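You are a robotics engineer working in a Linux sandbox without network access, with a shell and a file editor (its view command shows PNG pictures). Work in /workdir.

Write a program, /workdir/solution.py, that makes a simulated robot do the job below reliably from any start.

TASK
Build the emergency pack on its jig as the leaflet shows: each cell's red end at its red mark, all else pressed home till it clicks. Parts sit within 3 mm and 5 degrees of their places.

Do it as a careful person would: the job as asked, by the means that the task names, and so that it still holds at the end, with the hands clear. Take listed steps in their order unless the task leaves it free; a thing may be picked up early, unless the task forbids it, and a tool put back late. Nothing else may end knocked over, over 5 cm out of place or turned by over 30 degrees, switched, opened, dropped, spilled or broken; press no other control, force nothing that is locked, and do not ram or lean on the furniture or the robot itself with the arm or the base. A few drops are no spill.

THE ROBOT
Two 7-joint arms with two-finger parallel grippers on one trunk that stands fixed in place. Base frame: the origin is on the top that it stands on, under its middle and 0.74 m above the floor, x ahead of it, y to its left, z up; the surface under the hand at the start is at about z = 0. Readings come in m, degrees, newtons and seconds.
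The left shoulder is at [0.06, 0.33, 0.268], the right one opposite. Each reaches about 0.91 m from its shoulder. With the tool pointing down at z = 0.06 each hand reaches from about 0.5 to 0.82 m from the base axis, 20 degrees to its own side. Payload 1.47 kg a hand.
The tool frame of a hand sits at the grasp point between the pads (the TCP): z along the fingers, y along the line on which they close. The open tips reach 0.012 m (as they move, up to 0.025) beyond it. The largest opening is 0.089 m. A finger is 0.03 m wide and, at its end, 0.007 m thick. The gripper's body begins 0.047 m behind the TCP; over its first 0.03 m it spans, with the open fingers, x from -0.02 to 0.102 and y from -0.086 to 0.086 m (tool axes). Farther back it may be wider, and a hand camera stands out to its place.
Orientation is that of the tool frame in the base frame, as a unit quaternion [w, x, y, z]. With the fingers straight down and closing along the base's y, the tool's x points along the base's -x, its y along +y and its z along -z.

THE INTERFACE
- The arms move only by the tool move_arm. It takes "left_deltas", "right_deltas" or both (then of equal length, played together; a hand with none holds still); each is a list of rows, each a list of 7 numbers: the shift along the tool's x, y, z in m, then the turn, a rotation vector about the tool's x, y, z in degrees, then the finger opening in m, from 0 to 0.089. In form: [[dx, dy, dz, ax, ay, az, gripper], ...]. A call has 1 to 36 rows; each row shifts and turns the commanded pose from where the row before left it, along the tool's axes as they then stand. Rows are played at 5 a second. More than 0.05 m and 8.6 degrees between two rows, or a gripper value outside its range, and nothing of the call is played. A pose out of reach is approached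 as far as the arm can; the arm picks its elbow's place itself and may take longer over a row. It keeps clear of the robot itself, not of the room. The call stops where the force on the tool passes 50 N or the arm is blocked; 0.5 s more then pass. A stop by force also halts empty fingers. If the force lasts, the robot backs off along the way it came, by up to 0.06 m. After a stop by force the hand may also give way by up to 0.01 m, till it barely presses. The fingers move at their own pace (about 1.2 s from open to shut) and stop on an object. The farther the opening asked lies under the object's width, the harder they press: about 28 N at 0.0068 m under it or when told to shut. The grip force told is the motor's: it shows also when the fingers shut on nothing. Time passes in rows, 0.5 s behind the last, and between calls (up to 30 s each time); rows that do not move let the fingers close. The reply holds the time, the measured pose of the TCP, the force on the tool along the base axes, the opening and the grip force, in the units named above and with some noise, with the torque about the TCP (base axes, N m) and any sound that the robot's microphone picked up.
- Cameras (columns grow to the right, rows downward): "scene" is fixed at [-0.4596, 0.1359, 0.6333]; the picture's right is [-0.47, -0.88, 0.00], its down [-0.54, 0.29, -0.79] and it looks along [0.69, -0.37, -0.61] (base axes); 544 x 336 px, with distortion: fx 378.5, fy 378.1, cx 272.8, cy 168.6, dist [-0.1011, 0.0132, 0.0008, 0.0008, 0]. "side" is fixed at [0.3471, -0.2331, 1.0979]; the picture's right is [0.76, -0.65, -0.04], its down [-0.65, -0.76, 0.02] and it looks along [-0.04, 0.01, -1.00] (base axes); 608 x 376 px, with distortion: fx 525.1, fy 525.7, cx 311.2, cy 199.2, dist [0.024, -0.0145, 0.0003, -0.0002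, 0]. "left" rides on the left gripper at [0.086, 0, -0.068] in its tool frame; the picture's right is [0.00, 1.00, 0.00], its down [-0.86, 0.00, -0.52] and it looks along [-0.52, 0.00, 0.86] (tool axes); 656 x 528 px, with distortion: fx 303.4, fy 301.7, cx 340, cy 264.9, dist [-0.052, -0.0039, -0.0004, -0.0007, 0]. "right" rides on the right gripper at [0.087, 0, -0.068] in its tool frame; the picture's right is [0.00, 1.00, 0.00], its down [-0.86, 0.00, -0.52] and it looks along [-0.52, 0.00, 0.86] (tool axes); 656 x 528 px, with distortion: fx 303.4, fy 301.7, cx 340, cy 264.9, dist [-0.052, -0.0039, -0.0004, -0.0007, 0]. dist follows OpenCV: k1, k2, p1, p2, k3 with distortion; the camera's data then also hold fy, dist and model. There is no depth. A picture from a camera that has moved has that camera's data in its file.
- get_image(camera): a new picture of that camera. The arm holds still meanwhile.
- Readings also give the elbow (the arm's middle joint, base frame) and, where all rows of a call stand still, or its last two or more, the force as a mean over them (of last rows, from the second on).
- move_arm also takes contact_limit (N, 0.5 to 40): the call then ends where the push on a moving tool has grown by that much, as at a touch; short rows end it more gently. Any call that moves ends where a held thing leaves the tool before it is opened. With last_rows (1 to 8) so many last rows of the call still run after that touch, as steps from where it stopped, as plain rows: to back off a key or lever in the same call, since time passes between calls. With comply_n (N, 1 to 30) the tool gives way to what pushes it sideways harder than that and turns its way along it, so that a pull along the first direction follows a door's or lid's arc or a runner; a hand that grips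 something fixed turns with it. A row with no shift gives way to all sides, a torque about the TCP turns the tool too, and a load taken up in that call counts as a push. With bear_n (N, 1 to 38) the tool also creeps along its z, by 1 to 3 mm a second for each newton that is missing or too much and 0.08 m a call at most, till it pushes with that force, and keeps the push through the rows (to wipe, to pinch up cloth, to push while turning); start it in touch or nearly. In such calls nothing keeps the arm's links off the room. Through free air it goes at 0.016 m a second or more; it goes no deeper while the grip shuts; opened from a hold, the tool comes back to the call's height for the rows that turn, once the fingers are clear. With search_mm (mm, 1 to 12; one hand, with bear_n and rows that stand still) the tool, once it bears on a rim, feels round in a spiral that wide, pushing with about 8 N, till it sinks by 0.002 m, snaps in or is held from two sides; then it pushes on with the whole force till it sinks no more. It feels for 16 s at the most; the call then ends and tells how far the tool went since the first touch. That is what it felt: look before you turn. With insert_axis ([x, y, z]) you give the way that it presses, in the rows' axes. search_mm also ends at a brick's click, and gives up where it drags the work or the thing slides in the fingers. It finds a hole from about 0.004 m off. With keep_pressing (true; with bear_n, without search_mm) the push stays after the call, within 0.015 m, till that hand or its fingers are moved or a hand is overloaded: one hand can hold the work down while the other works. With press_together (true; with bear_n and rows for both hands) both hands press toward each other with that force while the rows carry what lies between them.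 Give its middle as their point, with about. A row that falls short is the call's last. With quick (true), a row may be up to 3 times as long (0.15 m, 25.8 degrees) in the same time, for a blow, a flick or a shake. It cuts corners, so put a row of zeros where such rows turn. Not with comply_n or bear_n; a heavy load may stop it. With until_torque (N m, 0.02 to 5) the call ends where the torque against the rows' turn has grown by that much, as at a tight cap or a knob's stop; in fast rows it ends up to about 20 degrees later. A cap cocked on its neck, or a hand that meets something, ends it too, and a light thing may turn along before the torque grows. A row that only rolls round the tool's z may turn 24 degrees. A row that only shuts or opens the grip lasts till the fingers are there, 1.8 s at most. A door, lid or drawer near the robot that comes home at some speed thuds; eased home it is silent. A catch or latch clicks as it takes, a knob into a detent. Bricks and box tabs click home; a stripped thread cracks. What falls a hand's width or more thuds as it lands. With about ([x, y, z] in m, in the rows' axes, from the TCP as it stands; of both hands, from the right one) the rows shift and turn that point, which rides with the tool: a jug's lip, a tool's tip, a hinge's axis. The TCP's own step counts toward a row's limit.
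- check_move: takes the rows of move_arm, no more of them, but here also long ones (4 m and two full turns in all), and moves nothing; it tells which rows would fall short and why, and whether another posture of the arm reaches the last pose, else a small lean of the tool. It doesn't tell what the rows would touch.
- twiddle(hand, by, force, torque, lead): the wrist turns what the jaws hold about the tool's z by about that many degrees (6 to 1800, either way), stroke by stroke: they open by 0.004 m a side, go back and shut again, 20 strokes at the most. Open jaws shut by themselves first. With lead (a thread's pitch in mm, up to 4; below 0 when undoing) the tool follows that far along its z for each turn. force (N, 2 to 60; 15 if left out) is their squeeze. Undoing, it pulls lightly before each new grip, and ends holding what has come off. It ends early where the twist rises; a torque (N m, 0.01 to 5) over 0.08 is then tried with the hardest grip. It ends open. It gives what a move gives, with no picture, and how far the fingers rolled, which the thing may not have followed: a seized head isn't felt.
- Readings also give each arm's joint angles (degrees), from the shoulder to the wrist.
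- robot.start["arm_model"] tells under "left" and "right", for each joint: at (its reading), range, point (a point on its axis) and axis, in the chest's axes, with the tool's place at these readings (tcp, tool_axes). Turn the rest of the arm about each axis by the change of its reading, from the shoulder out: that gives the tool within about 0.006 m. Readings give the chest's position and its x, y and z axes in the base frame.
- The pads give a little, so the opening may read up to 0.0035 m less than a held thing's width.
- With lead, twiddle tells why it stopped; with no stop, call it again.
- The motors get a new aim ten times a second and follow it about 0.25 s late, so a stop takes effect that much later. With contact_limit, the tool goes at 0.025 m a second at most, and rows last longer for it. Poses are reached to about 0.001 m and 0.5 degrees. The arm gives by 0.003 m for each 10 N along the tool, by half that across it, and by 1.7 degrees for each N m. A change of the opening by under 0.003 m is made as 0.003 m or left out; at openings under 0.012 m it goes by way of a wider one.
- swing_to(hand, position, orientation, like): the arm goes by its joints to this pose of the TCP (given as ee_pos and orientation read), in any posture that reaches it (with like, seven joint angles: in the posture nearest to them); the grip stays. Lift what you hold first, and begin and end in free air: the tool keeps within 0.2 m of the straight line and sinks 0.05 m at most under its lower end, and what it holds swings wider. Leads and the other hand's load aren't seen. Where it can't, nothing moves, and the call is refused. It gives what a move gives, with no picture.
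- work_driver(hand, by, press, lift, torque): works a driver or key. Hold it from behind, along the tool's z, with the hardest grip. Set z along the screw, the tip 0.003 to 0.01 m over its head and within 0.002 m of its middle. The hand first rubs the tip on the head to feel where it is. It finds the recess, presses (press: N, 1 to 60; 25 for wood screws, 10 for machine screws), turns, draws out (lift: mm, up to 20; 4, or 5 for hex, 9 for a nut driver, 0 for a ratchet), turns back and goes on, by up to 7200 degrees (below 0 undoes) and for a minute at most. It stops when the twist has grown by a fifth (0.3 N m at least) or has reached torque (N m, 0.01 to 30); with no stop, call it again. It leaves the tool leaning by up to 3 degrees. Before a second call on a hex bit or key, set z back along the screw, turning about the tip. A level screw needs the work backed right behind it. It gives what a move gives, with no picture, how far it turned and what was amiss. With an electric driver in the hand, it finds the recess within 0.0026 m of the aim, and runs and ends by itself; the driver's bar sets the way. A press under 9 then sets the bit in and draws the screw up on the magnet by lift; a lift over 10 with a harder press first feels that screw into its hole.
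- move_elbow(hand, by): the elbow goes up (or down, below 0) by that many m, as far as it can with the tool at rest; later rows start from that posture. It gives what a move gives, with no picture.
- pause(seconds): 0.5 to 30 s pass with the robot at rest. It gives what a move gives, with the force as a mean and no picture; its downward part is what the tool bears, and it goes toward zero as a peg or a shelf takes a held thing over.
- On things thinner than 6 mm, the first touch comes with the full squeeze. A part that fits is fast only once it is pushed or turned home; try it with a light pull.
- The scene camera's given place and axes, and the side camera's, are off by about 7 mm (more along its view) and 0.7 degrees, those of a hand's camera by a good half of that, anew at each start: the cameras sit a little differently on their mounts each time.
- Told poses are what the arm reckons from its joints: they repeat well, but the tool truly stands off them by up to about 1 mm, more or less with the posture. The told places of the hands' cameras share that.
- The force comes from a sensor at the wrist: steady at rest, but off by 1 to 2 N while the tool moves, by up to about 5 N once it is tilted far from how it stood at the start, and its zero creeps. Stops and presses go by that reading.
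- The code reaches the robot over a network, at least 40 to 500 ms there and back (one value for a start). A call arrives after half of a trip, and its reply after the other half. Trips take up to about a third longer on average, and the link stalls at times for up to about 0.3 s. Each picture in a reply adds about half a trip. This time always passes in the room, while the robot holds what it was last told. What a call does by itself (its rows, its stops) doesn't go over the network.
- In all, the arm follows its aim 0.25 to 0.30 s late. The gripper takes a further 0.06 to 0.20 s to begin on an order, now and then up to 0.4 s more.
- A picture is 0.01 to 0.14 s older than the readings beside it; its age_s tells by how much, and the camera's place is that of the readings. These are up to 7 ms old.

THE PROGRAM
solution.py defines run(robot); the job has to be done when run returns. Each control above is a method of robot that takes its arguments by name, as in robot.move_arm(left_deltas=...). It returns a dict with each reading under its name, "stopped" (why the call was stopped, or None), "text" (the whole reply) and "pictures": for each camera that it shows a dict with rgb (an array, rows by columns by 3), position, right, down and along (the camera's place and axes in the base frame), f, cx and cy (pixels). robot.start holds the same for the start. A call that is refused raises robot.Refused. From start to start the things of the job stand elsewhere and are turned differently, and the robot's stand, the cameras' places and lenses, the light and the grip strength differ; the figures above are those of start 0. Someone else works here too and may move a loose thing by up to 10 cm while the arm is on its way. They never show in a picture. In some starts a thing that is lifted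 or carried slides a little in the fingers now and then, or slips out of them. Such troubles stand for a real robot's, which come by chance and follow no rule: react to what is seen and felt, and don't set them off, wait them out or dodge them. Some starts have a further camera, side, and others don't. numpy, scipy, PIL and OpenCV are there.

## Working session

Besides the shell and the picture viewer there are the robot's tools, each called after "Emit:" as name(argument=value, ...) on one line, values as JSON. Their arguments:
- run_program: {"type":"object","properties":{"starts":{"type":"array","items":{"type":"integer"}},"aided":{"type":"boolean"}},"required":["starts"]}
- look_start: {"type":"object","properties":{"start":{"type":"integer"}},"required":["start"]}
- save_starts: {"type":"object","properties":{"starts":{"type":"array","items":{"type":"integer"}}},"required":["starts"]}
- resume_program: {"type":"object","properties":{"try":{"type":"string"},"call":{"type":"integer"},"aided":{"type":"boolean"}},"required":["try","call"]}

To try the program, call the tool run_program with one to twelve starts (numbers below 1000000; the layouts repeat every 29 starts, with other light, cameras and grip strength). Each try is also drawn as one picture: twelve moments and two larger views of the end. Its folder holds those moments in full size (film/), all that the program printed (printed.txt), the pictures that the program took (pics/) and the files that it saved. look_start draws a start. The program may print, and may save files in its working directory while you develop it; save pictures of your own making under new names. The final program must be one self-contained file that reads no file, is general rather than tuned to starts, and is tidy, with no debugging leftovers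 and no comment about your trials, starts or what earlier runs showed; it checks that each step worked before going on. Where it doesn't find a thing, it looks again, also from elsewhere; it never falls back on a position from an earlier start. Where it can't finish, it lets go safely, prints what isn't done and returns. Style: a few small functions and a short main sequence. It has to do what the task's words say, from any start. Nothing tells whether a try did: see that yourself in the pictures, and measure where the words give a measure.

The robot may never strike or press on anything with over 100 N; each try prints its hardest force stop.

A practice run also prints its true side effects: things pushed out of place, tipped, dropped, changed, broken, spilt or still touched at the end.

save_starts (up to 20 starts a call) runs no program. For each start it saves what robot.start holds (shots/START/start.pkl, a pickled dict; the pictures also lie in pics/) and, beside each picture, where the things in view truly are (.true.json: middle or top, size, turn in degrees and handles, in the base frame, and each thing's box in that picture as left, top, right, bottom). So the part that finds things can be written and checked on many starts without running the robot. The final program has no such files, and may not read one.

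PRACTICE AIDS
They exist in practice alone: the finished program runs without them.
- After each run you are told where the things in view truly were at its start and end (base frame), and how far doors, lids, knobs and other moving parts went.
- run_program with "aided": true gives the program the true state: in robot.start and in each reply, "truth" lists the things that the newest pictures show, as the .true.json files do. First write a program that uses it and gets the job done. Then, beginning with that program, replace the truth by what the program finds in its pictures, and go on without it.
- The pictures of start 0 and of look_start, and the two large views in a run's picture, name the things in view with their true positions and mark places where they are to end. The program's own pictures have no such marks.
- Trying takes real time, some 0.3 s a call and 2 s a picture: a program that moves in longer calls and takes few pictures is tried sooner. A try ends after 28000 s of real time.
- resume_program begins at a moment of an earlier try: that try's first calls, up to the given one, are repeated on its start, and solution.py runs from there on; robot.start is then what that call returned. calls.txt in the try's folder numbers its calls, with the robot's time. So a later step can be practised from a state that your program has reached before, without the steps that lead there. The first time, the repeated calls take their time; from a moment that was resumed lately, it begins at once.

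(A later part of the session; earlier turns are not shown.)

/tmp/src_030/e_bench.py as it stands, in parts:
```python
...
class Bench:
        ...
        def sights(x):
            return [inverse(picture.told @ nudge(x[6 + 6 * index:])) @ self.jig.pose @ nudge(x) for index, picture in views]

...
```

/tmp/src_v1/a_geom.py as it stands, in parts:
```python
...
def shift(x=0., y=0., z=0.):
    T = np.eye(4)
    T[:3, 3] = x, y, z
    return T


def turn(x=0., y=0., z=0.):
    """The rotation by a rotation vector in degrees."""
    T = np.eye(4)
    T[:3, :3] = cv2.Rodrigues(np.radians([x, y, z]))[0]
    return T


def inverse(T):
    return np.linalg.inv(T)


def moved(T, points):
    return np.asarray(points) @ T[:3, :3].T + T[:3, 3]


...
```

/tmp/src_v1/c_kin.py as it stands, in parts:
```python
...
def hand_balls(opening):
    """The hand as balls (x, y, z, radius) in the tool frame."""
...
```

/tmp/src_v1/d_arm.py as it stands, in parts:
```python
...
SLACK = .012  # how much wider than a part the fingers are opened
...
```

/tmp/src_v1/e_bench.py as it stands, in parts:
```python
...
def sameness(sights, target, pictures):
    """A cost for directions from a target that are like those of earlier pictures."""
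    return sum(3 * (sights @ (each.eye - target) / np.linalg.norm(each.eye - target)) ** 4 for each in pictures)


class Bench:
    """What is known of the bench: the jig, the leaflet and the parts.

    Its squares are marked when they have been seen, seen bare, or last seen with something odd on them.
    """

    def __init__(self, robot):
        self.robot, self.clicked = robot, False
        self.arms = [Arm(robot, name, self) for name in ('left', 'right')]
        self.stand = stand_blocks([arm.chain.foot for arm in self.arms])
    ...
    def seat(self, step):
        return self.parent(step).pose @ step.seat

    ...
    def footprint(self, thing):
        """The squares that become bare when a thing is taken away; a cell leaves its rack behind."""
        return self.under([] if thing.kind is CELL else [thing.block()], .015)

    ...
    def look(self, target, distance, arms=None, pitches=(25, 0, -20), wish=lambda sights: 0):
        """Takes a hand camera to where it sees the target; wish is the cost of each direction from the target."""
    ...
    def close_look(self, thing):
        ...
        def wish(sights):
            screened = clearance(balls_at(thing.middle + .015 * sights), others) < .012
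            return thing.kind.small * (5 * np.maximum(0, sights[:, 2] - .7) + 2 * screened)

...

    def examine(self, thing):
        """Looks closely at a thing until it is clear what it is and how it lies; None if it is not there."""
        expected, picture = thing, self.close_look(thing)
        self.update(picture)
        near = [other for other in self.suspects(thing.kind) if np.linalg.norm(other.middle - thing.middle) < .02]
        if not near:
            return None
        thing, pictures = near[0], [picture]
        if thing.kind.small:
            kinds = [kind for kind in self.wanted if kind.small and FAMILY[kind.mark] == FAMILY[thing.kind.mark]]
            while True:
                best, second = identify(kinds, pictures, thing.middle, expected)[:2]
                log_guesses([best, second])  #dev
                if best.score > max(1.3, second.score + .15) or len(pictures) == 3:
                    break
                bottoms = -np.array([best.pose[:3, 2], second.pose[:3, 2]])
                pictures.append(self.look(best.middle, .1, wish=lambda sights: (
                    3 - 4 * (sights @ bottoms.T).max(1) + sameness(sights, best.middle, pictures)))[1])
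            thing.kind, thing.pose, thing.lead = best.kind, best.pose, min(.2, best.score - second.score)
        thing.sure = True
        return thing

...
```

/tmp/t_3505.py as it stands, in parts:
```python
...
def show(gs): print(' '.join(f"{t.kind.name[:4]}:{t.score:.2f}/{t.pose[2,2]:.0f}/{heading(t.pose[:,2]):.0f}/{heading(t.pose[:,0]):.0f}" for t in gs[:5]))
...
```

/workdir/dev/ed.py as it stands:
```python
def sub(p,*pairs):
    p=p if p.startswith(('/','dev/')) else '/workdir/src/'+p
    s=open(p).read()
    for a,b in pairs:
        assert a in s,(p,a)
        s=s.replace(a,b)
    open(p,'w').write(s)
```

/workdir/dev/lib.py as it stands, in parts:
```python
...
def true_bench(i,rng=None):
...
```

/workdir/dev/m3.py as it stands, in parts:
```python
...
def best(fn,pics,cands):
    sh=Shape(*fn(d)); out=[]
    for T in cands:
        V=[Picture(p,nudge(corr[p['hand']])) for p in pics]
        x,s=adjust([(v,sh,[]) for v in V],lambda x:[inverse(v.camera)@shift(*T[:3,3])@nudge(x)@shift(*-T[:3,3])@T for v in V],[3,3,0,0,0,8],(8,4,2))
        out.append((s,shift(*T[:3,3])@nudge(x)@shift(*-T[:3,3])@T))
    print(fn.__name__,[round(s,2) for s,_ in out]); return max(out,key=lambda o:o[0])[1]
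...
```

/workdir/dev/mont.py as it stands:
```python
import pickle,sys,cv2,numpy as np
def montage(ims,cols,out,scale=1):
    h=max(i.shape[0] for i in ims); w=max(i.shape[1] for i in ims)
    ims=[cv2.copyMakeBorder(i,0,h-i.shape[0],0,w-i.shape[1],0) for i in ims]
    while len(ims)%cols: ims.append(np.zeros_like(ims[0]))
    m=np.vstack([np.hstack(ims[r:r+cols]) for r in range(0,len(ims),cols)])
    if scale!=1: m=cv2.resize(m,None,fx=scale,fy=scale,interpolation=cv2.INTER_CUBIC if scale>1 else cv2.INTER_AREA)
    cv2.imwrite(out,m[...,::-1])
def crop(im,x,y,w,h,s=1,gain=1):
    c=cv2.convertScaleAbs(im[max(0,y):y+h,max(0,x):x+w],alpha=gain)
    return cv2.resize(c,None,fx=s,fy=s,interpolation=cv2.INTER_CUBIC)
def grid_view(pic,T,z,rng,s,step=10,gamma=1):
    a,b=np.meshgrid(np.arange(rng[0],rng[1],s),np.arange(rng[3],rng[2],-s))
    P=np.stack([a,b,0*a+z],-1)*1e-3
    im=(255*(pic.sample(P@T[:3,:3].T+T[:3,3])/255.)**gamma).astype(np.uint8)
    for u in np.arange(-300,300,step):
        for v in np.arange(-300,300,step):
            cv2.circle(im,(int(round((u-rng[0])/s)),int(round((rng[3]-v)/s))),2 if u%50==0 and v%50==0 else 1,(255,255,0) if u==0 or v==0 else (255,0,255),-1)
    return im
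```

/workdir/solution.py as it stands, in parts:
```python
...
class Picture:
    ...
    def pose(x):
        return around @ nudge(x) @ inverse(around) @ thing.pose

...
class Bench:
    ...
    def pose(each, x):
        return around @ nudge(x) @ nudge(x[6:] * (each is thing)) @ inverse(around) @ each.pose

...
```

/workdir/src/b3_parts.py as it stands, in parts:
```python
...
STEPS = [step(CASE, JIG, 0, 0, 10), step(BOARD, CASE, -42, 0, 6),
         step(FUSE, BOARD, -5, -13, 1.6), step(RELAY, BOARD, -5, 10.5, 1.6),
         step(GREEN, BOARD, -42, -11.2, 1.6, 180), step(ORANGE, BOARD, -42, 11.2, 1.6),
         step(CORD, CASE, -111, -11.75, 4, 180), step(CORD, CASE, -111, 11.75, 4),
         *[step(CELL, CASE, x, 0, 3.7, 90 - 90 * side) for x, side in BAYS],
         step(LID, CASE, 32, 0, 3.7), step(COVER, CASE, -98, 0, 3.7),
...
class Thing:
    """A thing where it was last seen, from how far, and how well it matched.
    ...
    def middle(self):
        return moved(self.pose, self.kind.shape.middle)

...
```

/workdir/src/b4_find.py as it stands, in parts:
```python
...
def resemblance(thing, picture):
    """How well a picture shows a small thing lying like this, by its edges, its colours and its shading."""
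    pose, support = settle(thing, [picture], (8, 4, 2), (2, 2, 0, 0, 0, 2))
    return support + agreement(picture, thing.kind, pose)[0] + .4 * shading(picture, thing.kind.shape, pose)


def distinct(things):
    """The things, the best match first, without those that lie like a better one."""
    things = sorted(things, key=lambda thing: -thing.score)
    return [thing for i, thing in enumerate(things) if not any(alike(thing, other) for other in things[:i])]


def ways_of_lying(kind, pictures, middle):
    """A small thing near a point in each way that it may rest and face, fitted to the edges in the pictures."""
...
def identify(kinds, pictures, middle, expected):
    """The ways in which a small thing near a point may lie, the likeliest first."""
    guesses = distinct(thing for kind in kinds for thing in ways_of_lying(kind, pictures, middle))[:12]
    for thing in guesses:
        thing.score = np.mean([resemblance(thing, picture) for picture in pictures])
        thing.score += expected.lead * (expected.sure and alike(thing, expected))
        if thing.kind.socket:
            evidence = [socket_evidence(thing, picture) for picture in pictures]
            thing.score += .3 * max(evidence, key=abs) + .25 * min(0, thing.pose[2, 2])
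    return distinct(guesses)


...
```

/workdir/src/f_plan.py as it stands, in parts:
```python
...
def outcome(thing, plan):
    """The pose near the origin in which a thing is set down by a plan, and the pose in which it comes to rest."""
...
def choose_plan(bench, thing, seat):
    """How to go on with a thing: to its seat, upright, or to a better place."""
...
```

View /workdir/view/a.png

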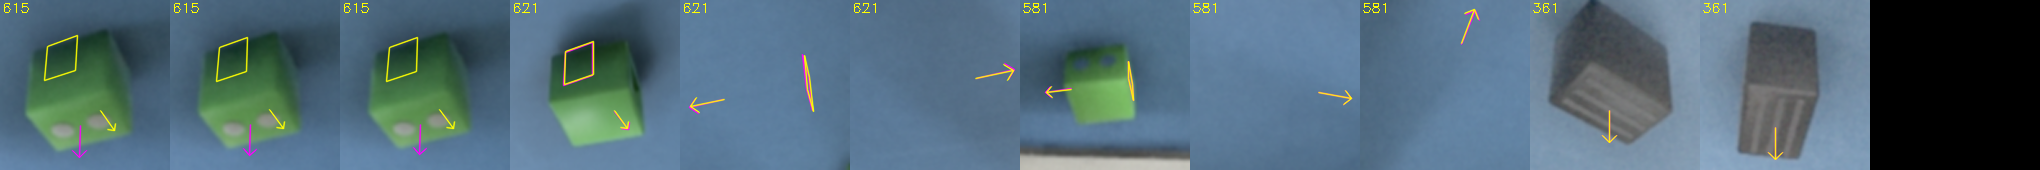

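```bash
cd /workdir && ./r <<'E'
from ed import *
sub('b4_find.py',("""    guesses = distinct(thing for kind in kinds for thing in ways_of_lying(kind, pictures, middle))[:12]
    for thing in guesses:
        thing.score = np.mean([resemblance(thing, picture) for picture in pictures])
""","""    guesses = distinct(thing for kind in kinds for thing in ways_of_lying(kind, pictures, middle))[:16]
    misfits = [thing for thing in guesses if thing.score < .6 * guesses[0].score]
    for thing in guesses:
        thing.score = np.mean([resemblance(thing, picture) for picture in pictures])
"""),("""max(evidence, key=abs) + .25 * min(0, thing.pose[2, 2])
""","""max(evidence, key=abs) + .25 * min(0, thing.pose[2, 2]) - .4 * (thing in misfits)
"""))
sub('e_bench.py',("max(1.3, second.score + .15)","max(1.75, second.score + .2)"),
("""class Bench:
""",'''def steepness(sights):
    """A cost for directions from which the sides of a thing hardly show."""
    return 5 * np.maximum(0, sights[:, 2] - .7)


class Bench:
'''),
("(5 * np.maximum(0, sights[:, 2] - .7) + 2 * screened)","(steepness(sights) + 2 * screened)"),
("""                    3 - 4 * (sights @ bottoms.T).max(1) + sameness(sights, best.middle, pictures)))[1])
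""","""                    3 - 4 * (sights @ bottoms).max(1) + steepness(sights) + sameness(sights, best.middle, pictures)))[1])
"""),
("bottoms = -np.array([best.pose[:3, 2], second.pose[:3, 2]])","bottoms = -np.c_[best.pose[:3, 2], second.pose[:3, 2]]"))
E
python3 dev/build.py final && python3 dev/lint.py; awk 'length>120' solution.py; sed -n 1,200p dev/lib.py | head -120
```

```text
2145 lines
lines 2146 over 120: 1 max 121
long adjust 29
unused run
long search 30
long dress 27
stored only []
blank runs [] dev []
                    3 - 4 * (sights @ bottoms).max(1) + steepness(sights) + sameness(sights, best.middle, pictures)))[1])
import sys,pickle,time,glob,json,os; sys.path.insert(0,'/workdir/dev'); sys.path.insert(0,'/workdir')
from mont import *
import lay
for f in sorted(glob.glob('/workdir/src/*.py')): exec(compile(open(f).read(),f,'exec'))
def paint(pic): return (PALETTE[pic.classes]).astype(np.uint8)
def draw(im,pic,thing,col=(255,0,255),s=1,off=(0,0)):
    L=inverse(pic.camera)@thing.pose; pts,n,ch=outline(pic,thing,L)
    for p in pic.pixels(moved(L,pts)): cv2.circle(im,tuple(int(v) for v in np.round(((p-off+.5)*s-.5)*16)),12,col,-1,cv2.LINE_AA,4)
    return im
def zoom(pic,things,s=3,pad=20,gamma=1,around=None):
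    px=np.concatenate([pic.project(moved(t.pose,t.kind.shape.frame())) for t in (around or things)])
    lo=np.clip(px.min(0)-pad,0,600).astype(int); hi=np.clip(px.max(0)+pad,10,700).astype(int)
    im=cv2.resize((255*(pic.rgb[lo[1]:hi[1],lo[0]:hi[0]].clip(0,255)/255)**gamma).astype(np.uint8),None,fx=s,fy=s,interpolation=cv2.INTER_CUBIC)
    for t,c in zip(things,[(255,0,255),(0,255,255),(255,255,0)]*9): draw(im,pic,t,c,s,lo)
    return im
exec(open('/workdir/dev/nolog.py').read())
class Fake:
    class Refused(Exception): pass
    def __init__(s,i): s.start=pickle.load(open(f'/workdir/shots/{i}/start.pkl','rb'))
def true_jig(i):
    cells=[t for t in lay.truth(i) if 'cell' in t['name']]
    return shift(*np.mean([t['centre'] for t in cells],0)[:2])@turn(z=cells[0]['yaw'])@shift(-.255,.11)
def true_leaflet(i):
    t=[t for t in lay.truth(i) if 'leaf' in t['name']][0]
    return shift(*t['centre'][:2])@turn(z=t['yaw'])@shift(y=-.0965)
class Sim(Fake):
    """kinematics only"""
    def __init__(s,i): Fake.__init__(s,i); s.state={k:v for k,v in s.start.items() if k!='pictures'}; s.state['stopped']=None; s.state['text']=''; s.n=0
    def put(s,hand,q):
        T=s.bench.arms[hand=='right'].chain.forward(q)[0][0]; x,y,z,w=Rotation.from_matrix(T[:3,:3]).as_quat()
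        s.state.update({hand+'_ee_pos':T[:3,3],hand+'_orientation':[w,x,y,z],hand+'_joint angles':np.degrees(q)}); return s.state
    def swing_to(s,hand,position,orientation,like): s.n+=1; return s.put(hand,np.radians(like))
    def move_arm(s,left_deltas=None,right_deltas=None,**k):
        hand='left' if left_deltas else 'right'; a=s.bench.arms[hand=='right']; T=a.pose
        for r in left_deltas or right_deltas: T=T@shift(*r[:3])@turn(*r[3:6])
        s.state[hand+'_opening']=r[6]
        return s.put(hand,a.chain.solve(T,a.q)[0][0])
def sim_bench(i):
    r=Sim(i); r.bench=B=Bench(r); return B
KEY={'case':CASE,'board':BOARD,'fuse':FUSE,'relay':RELAY,'green lamp':GREEN,'orange':ORANGE,'cord':CORD,'cell':CELL,'lid':LID,'cover':COVER,'lens':LENS,'button':BUTTON}
def kind_of(n): return next((k for s,k in KEY.items() if s in n),None)
def true_bench(i,rng=None):
    B=sim_bench(i); B.jig=Thing(JIG,true_jig(i)); B.leaflet=Thing(LEAFLET,true_leaflet(i)@LEAN); B.make_room()
    for t in lay.truth(i):
        k=kind_of(t['name'])
        if k:
            rest=k.rests[1 if k is FUSE else 2 if k in(GREEN,ORANGE,CORD) else 0]
            B.loose.append(Thing(k,shift(*t['centre'][:2])@turn(z=t['yaw']+(rng.integers(4)*90 if rng and k.socket else 0))@rest))
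    sq=B.squares; balls=np.c_[sq.reshape(-1,3),np.zeros(B.bare.size)][:,None]
    B.bare=(clearance(balls,[t.block() for t in B.things]+B.tall).reshape(B.bare.shape)>.01)&(abs(B.grid[...,0])<.5)&(abs(B.grid[...,1]+.05)<.3); B.seen[:]=True
    return B
_h={}; _src=open('/workdir/dev/hooks.py').read(); exec(_src[:_src.index('LOG =')]+_src[_src.index('def pack('):_src.index('def log_picture(')])
class Run:
    def __init__(s,r,st='*'):
        s.dir=glob.glob(f'/workdir/runs/{int(r):03d}_start{st}')[0]; s.D=pickle.load(open(s.dir+'/dev.pkl','rb'))
        s.files=[f for f in sorted(glob.glob(s.dir+'/pics/*.png')) if not os.path.basename(f).startswith('000')]
        s.files.sort(key=lambda f:int(os.path.basename(f).split('_')[0])); s.files=s.files[-len(s.D['pics']):]
        s.calls=[p['call'] for p in s.D['pics']]
    def data(s,call):
        f=s.files[s.calls.index(call)]; d=json.load(open(f[:-4]+'.json')); d['rgb']=cv2.imread(f)[...,::-1].copy(); return d
    def get(s,call,dress=True):
        st=s.D['pics'][s.calls.index(call)]; B=restore(None,st); arm=B.arms[st['arm']=='right']
        B.seen,B.bare=np.zeros((2,*B.grid.shape[:2]),bool)
        pic=Picture(s.data(call)); pic.told=pic.camera; pic.camera=arm.pose@arm.mount@arm.correction
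        if dress: B.dress(pic,arm)
        return B,arm,pic
def full(pic,things,s=1):
    im=cv2.resize(pic.rgb.clip(0,255).astype(np.uint8),None,fx=s,fy=s,interpolation=cv2.INTER_CUBIC)
    for t,c in zip(things,[(255,0,255),(0,255,255),(255,255,0)]*9): draw(im,pic,t,c,s)
    return im
def rawpic(run,name,B=None):
    f=f'/workdir/runs/{run}/pics/{name}'; d=json.load(open(f+'.json')); d['rgb']=cv2.imread(f+'.png')[...,::-1].copy(); p=Picture(d)
    if B:
        a=B.arms[name.endswith('right')]; a.pose=p.camera@inverse(a.mount); a.q=a.chain.solve(a.pose)[0][0]; a.other.q=a.other.rest; B.dress(p,a)
    return p
```

```bash
cd /workdir && ./r <<'E'
from ed import *
sub('e_bench.py',("""                bottoms = -np.c_[best.pose[:3, 2], second.pose[:3, 2]]
                pictures.append(self.look(best.middle, .1, wish=lambda sights: (
                    3 - 4 * (sights @ bottoms).max(1) + steepness(sights) + sameness(sights, best.middle, pictures)))[1])
""","""                pictures.append(self.look_again(best, second, pictures))
"""),
("""    def examine(self, thing):
""",'''    def look_again(self, best, second, pictures):
        """A further picture of a small thing, from where its bottom shows if one of two guesses is right."""
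        bottoms = -np.c_[best.pose[:3, 2], second.pose[:3, 2]]

        def wish(sights):
            return 3 - 4 * (sights @ bottoms).max(1) + steepness(sights) + sameness(sights, best.middle, pictures)

        return self.look(best.middle, .1, wish=wish)[1]

    def examine(self, thing):
'''))
E
python3 dev/build.py final && python3 dev/lint.py
timeout 550 ./r <<'E'
from lib import *
import os
print(sorted(int(x) for x in os.listdir('/workdir/shots'))[:40])
for i in (0,5,11):
  B=true_bench(i)
  for st in STEPS[:-2]:
    t=next((t for t in B.loose if t.kind is st.kind),None)
    if t: B.loose.remove(t); B.bare|=B.footprint(t)
    B.seated.append(Thing(st.kind,B.seat(st)))
  st=STEPS[-2]; t=next(t for t in B.loose if t.kind is st.kind); xy=t.middle[:2]
  for r,rest in enumerate(st.kind.rests):
    t.pose=shift(*xy)@turn(z=70*r+30*i)@rest; s=f'{i} rest{r} tilt {np.degrees(np.arccos(t.pose[2,2])):.0f}:'
    for n in range(4):
        plan=choose_plan(B,t,B.seat(st)); s+=f' {plan.purpose} w{plan.width*1e3:.1f} c{plan.cost:.1f}'
        if plan.purpose=='seat': break
        posed,ended=outcome(t,plan)
        tool=plan.goal@plan.grasp
        s+=f' (posed tilt {np.degrees(np.arccos(min(1,posed[2,2]))):.0f}, ended {np.degrees(np.arccos(min(1,ended[2,2]))):.0f}, hand low {min((moved(tool,hand_balls(plan.width+SLACK)[:,:3])[:,2]-hand_balls(plan.width+SLACK)[:,3]))*1e3:.1f}, mid in tool {(moved(inverse(plan.grasp),t.kind.shape.middle)*1e3).round(1)})'
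        t.pose=plan.goal@inverse(posed)@ended
    print(s,flush=True)
E
```

```text
2152 lines
lines 2153 over 120: 0 max 120
long adjust 29
unused run
long search 30
long dress 27
stored only []
blank runs [] dev []
[0, 1, 2, 3, 4, 5, 6, 7, 8, 9, 10, 11, 12, 13, 14, 15, 16, 17, 18, 19, 20, 21, 22, 23, 24, 25, 26, 27, 28, 29, 30, 31, 32, 33, 34, 35, 36, 37, 38, 39]
0 rest0 tilt 0: seat w16.0 c0.6
0 rest1 tilt 90: tip w15.8 c1.6 (posed tilt 11, ended 0, hand low 2.7, mid in tool [-10.   -0.   24.3]) seat w16.0 c0.6
0 rest2 tilt 40: tip w15.8 c1.5 (posed tilt 0, ended 0, hand low 3.7, mid in tool [-8.3 -0.  24.3]) seat w16.0 c0.6
0 rest3 tilt 180: tip w15.8 c1.3 (posed tilt 101, ended 90, hand low 3.3, mid in tool [-8.8 -0.  25. ]) tip w15.8 c1.6 (posed tilt 11, ended 0, hand low 2.7, mid in tool [-10.    0.   24.3]) seat w16.0 c0.6
5 rest0 tilt 0: seat w16.0 c0.6
5 rest1 tilt 90: tip w15.8 c2.1 (posed tilt 11, ended 0, hand low 2.7, mid in tool [-10.    0.   24.3]) seat w16.0 c0.6
5 rest2 tilt 40: tip w15.8 c1.4 (posed tilt 0, ended 0, hand low 3.7, mid in tool [-8.3  0.  24.3]) seat w16.0 c0.6
5 rest3 tilt 180: tip w15.8 c1.5 (posed tilt 101, ended 90, hand low 3.3, mid in tool [-8.8  0.  25. ]) tip w15.8 c2.0 (posed tilt 11, ended 0, hand low 2.7, mid in tool [-10.   -0.   24.3]) seat w16.0 c0.6
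11 rest0 tilt 0: seat w16.0 c0.6
11 rest1 tilt 90: tip w15.8 c1.5 (posed tilt 11, ended 0, hand low 2.7, mid in tool [-10.    0.   24.3]) seat w16.0 c0.6
11 rest2 tilt 40: tip w15.8 c1.3 (posed tilt 0, ended 0, hand low 3.7, mid in tool [-8.3  0.  24.3]) seat w16.0 c0.6
11 rest3 tilt 180: tip w15.8 c1.2 (posed tilt 101, ended 90, hand low 3.3, mid in tool [-8.8  0.  25. ]) tip w15.8 c1.7 (posed tilt 11, ended 0, hand low 2.7, mid in tool [-10.   -0.   24.3]) seat w16.0 c0.6
```

```bash
cd /workdir && cp solution.py /tmp/solution_final_v2.py && rm -rf /tmp/src_v2 && cp -r src /tmp/src_v2
```

```text
(no output)
```

Emit:
run_program(starts=[227,229,230,231])

```text
start 227: the program ran to its end; ended at 1349 s after 816 calls; force stops 0; side effects: none; picture: runs/061_start227/film.png
truly, at the start (base frame, m): white pack case middle [0.33, -0.27, 0.008], turned -37.0 degrees; charger board middle [0.206, 0.033, 0.01], turned 143.0 degrees; yellow cell middle [0.474, -0.388, 0.015], turned -39.0 degrees; yellow cell middle [0.511, -0.418, 0.015], turned -39.0 degrees; yellow cell middle [0.549, -0.448, 0.015], turned -39.0 degrees; blue relay middle [0.108, -0.054, 0.009], turned -24.0 degrees; red fuse middle [0.135, -0.138, 0.006], turned -67.0 degrees; orange mains terminal middle [0.074, -0.08, 0.007], turned 143.0 degrees; green lamp terminal middle [0.302, 0.076, 0.007], turned 80.0 degrees; cord grip middle [0.28, -0.336, 0.006], turned -109.0 degrees; cord grip middle [0.198, -0.148, 0.006], turned 30.0 degrees; long pack lid middle [0.632, -0.326, 0.015], turned -38.0 degrees; grey terminal cover middle [0.449, -0.574, 0.015], turned -16.0 degrees; red test button middle [0.446, -0.058, 0.007], turned -174.0 degrees; green charge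 lens middle [0.713, -0.266, 0.007], turned 177.0 degrees; emergency pack leaflet middle [0.603, -0.014, 0.133], turned -37.0 degrees
truly, at the end (base frame, m): white pack case middle [0.377, -0.171, 0.018], turned -39.0 degrees; charger board middle [0.345, -0.145, 0.026], turned -39.0 degrees; yellow cell middle [0.458, -0.234, 0.026], turned -39.0 degrees; yellow cell middle [0.431, -0.214, 0.025], turned 141.0 degrees; yellow cell middle [0.404, -0.193, 0.025], turned 142.0 degrees; red fuse middle [0.333, -0.152, 0.026], turned -39.0 degrees; green lamp terminal middle [0.305, -0.128, 0.026], turned 142.0 degrees; cord grip middle [0.298, -0.093, 0.023], turned 142.0 degrees; cord grip middle [0.283, -0.111, 0.023], turned -40.0 degrees; long pack lid middle [0.402, -0.191, 0.029], turned -39.0 degrees; grey terminal cover middle [0.301, -0.11, 0.029], turned -39.0 degrees; red test button middle [0.347, -0.147, 0.047], turned -95.0 degrees; green charge lens middle [0.375, -0.169, 0.047], turned -143.0 degrees
Trying again: the fingers did not close on the fuse.
Trying again: the fuse slipped out of the fingers.
Trying again: the cord grip slipped out of the fingers.
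Trying again: the cell slipped out of the fingers.
Trying again: the cover slipped out of the fingers.
The pack is built.

start 229: the program ran to its end; ended at 1009 s after 639 calls; force stops 0; side effects: none; picture: runs/061_start229/film.png
truly, at the start (base frame, m): white pack case middle [0.199, 0.174, 0.008], turned 109.0 degrees; charger board middle [0.417, 0.395, 0.01], turned -93.0 degrees; yellow cell middle [0.245, -0.141, 0.015], turned -87.0 degrees; yellow cell middle [0.248, -0.189, 0.015], turned -87.0 degrees; yellow cell middle [0.251, -0.236, 0.015], turned -87.0 degrees; blue relay middle [0.406, 0.267, 0.009], turned 86.0 degrees; red fuse middle [0.232, 0.359, 0.006], turned -30.0 degrees; orange mains terminal middle [0.287, 0.477, 0.007], turned -19.0 degrees; green lamp terminal middle [0.31, 0.278, 0.007], turned 72.0 degrees; cord grip middle [0.446, 0.235, 0.006], turned 131.0 degrees; cord grip middle [0.419, 0.048, 0.006], turned -12.0 degrees; long pack lid middle [0.389, -0.158, 0.015], turned 170.0 degrees; grey terminal cover middle [0.457, -0.272, 0.015], turned -147.0 degrees; red test button middle [0.135, -0.082, 0.007], turned 149.0 degrees; green charge lens middle [0.198, -0.03, 0.007], turned -101.0 degrees; emergency pack leaflet middle [0.627, 0.126, 0.133], turned -95.0 degrees
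truly, at the end (base frame, m): white pack case middle [0.342, 0.076, 0.018], turned -87.0 degrees; charger board middle [0.339, 0.119, 0.026], turned -86.0 degrees; yellow cell middle [0.345, 0.042, 0.025], turned -87.0 degrees; yellow cell middle [0.345, 0.008, 0.025], turned 94.0 degrees; yellow cell middle [0.348, -0.025, 0.026], turned -87.0 degrees; blue relay middle [0.349, 0.124, 0.027], turned 94.0 degrees; red fuse middle [0.325, 0.123, 0.026], turned 94.0 degrees; orange mains terminal middle [0.347, 0.161, 0.026], turned 94.0 degrees; green lamp terminal middle [0.325, 0.16, 0.026], turned 93.0 degrees; cord grip middle [0.347, 0.188, 0.023], turned 93.0 degrees; cord grip middle [0.323, 0.186, 0.023], turned -86.0 degrees; long pack lid middle [0.343, 0.045, 0.029], turned -87.0 degrees; grey terminal cover middle [0.336, 0.174, 0.029], turned -87.0 degrees; red test button middle [0.339, 0.114, 0.047], turned -126.0 degrees; green charge lens middle [0.341, 0.079, 0.047], turned 172.0 degrees
Trying again: the case slipped out of the fingers.
The pack is built.

start 230: the program ran to its end; ended at 1210 s after 690 calls; force stops 0; side effects: none; picture: runs/061_start230/film.png
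truly, at the start (base frame, m): white pack case middle [0.259, 0.094, 0.008], turned -86.0 degrees; charger board middle [0.458, 0.428, 0.01], turned 35.0 degrees; yellow cell middle [0.255, -0.157, 0.015], turned -90.0 degrees; yellow cell middle [0.255, -0.205, 0.015], turned -90.0 degrees; yellow cell middle [0.255, -0.253, 0.015], turned -90.0 degrees; blue relay middle [0.121, 0.039, 0.009], turned -41.0 degrees; red fuse middle [0.169, 0.188, 0.006], turned -157.0 degrees; orange mains terminal middle [0.444, 0.243, 0.007], turned -124.0 degrees; green lamp terminal middle [0.121, 0.266, 0.007], turned -86.0 degrees; cord grip middle [0.183, 0.012, 0.006], turned -18.0 degrees; cord grip middle [0.175, 0.287, 0.006], turned -43.0 degrees; long pack lid middle [0.422, -0.274, 0.015], turned -20.0 degrees; grey terminal cover middle [0.48, -0.101, 0.015], turned -99.0 degrees; red test button middle [0.13, -0.113, 0.007], turned 115.0 degrees; green charge lens middle [0.454, -0.017, 0.007], turned 57.0 degrees; emergency pack leaflet middle [0.637, 0.072, 0.133], turned -90.0 degrees
truly, at the end (base frame, m): white pack case middle [0.363, 0.054, 0.018], turned -90.0 degrees; charger board middle [0.363, 0.097, 0.026], turned -90.0 degrees; yellow cell middle [0.364, 0.02, 0.025], turned -89.0 degrees; yellow cell middle [0.364, -0.047, 0.025], turned -90.0 degrees; yellow cell middle [0.363, -0.013, 0.026], turned 90.0 degrees; blue relay middle [0.373, 0.102, 0.027], turned -89.0 degrees; red fuse middle [0.35, 0.101, 0.026], turned -90.0 degrees; orange mains terminal middle [0.374, 0.139, 0.026], turned 90.0 degrees; green lamp terminal middle [0.351, 0.138, 0.026], turned 90.0 degrees; cord grip middle [0.351, 0.165, 0.023], turned 90.0 degrees; cord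 grip middle [0.374, 0.165, 0.023], turned -89.0 degrees; long pack lid middle [0.363, 0.023, 0.029], turned -90.0 degrees; grey terminal cover middle [0.362, 0.152, 0.029], turned -90.0 degrees; red test button middle [0.363, 0.093, 0.047], turned -12.0 degrees; green charge lens middle [0.363, 0.058, 0.048], turned -144.0 degrees
Trying again: the fuse is no longer where it was seen.
The pack is built.

start 231: the program ran to its end; ended at 1200 s after 738 calls; force stops 0; side effects: none; picture: runs/061_start231/film.png
truly, at the start (base frame, m): white pack case middle [0.432, -0.183, 0.008], turned 137.0 degrees; charger board middle [0.223, -0.096, 0.01], turned 54.0 degrees; yellow cell middle [0.649, -0.119, 0.015], turned -5.0 degrees; yellow cell middle [0.696, -0.123, 0.015], turned -5.0 degrees; yellow cell middle [0.744, -0.127, 0.015], turned -5.0 degrees; blue relay middle [0.367, 0.128, 0.009], turned -126.0 degrees; red fuse middle [0.062, 0.131, 0.006], turned -159.0 degrees; orange mains terminal middle [0.294, 0.15, 0.007], turned -98.0 degrees; green lamp terminal middle [0.144, 0.0, 0.007], turned -34.0 degrees; cord grip middle [0.39, 0.173, 0.006], turned -16.0 degrees; cord grip middle [0.226, -0.223, 0.006], turned 77.0 degrees; long pack lid middle [0.709, 0.108, 0.015], turned 175.0 degrees; grey terminal cover middle [0.796, 0.011, 0.015], turned 136.0 degrees; red test button middle [0.631, -0.26, 0.007], turned 165.0 degrees; green charge lens middle [0.704, -0.055, 0.007], turned -120.0 degrees; emergency pack leaflet middle [0.388, 0.306, 0.133], turned -6.0 degrees
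truly, at the end (base frame, m): white pack case middle [0.448, 0.007, 0.018], turned -5.0 degrees; charger board middle [0.406, 0.01, 0.026], turned -4.0 degrees; yellow cell middle [0.482, 0.003, 0.025], turned -5.0 degrees; yellow cell middle [0.516, 0.001, 0.026], turned 175.0 degrees; yellow cell middle [0.549, 0.0, 0.025], turned -5.0 degrees; blue relay middle [0.401, 0.021, 0.027], turned 176.0 degrees; green lamp terminal middle [0.363, 0.002, 0.026], turned -4.0 degrees; cord grip middle [0.336, 0.005, 0.023], turned 175.0 degrees; cord grip middle [0.338, 0.028, 0.023], turned -3.0 degrees; long pack lid middle [0.479, 0.005, 0.029], turned -5.0 degrees; grey terminal cover middle [0.35, 0.015, 0.029], turned -5.0 degrees; red test button middle [0.41, 0.01, 0.047], turned 146.0 degrees; green charge lens middle [0.444, 0.007, 0.048], turned -138.0 degrees
Trying again: the cord grip slipped out of the fingers.
Trying again: the cover is not in the fingers as it should be.
The pack is built.
```

```bash
cd /workdir && cat dev/lastpics.py; python3 dev/lastpics.py 227 -34 -14
```

```text
import sys,glob,os,cv2
sys.path.insert(0,'/workdir/dev')
from mont import *
d=glob.glob(f'/workdir/runs/*_start{sys.argv[1]}')[-1]
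fs=sorted(glob.glob(d+'/pics/*.png'),key=lambda f:int(os.path.basename(f).split('_')[0]))
a,b=int(sys.argv[2]),int(sys.argv[3])
ims=[]
for f in fs[a:b or None]:
    im=cv2.resize(cv2.imread(f)[...,::-1].copy(),(394,317),interpolation=cv2.INTER_AREA); cv2.putText(im,os.path.basename(f)[:-4],(5,20),0,.6,(255,255,0),2); ims.append(im)
montage(ims,5,'/workdir/view/a.png'); print(len(fs))
131
```

View /workdir/view/a.png

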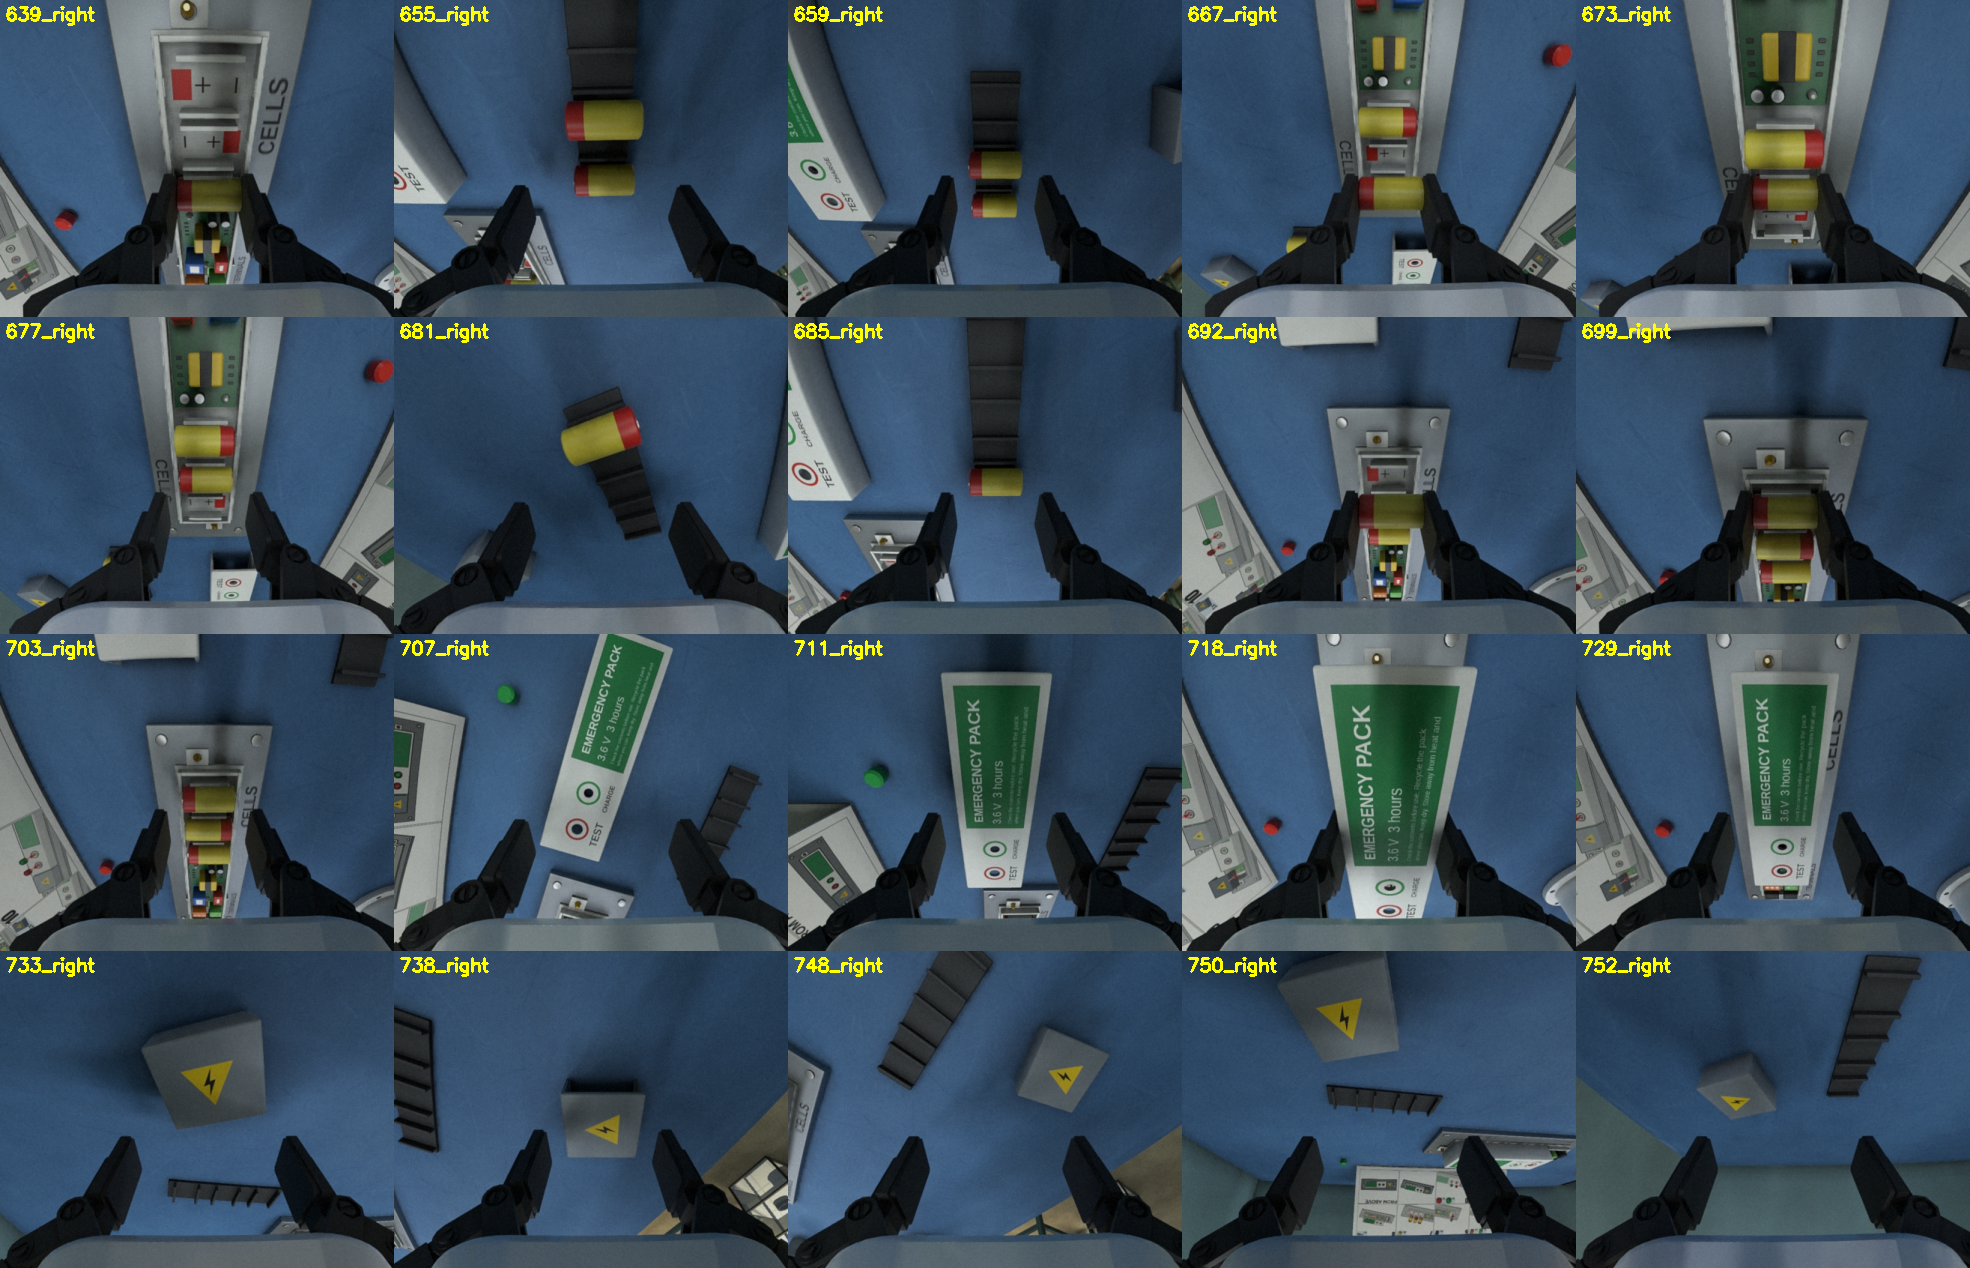

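```bash
cd /workdir && python3 dev/lastpics.py 231 -44 -24
```

```text
119
```

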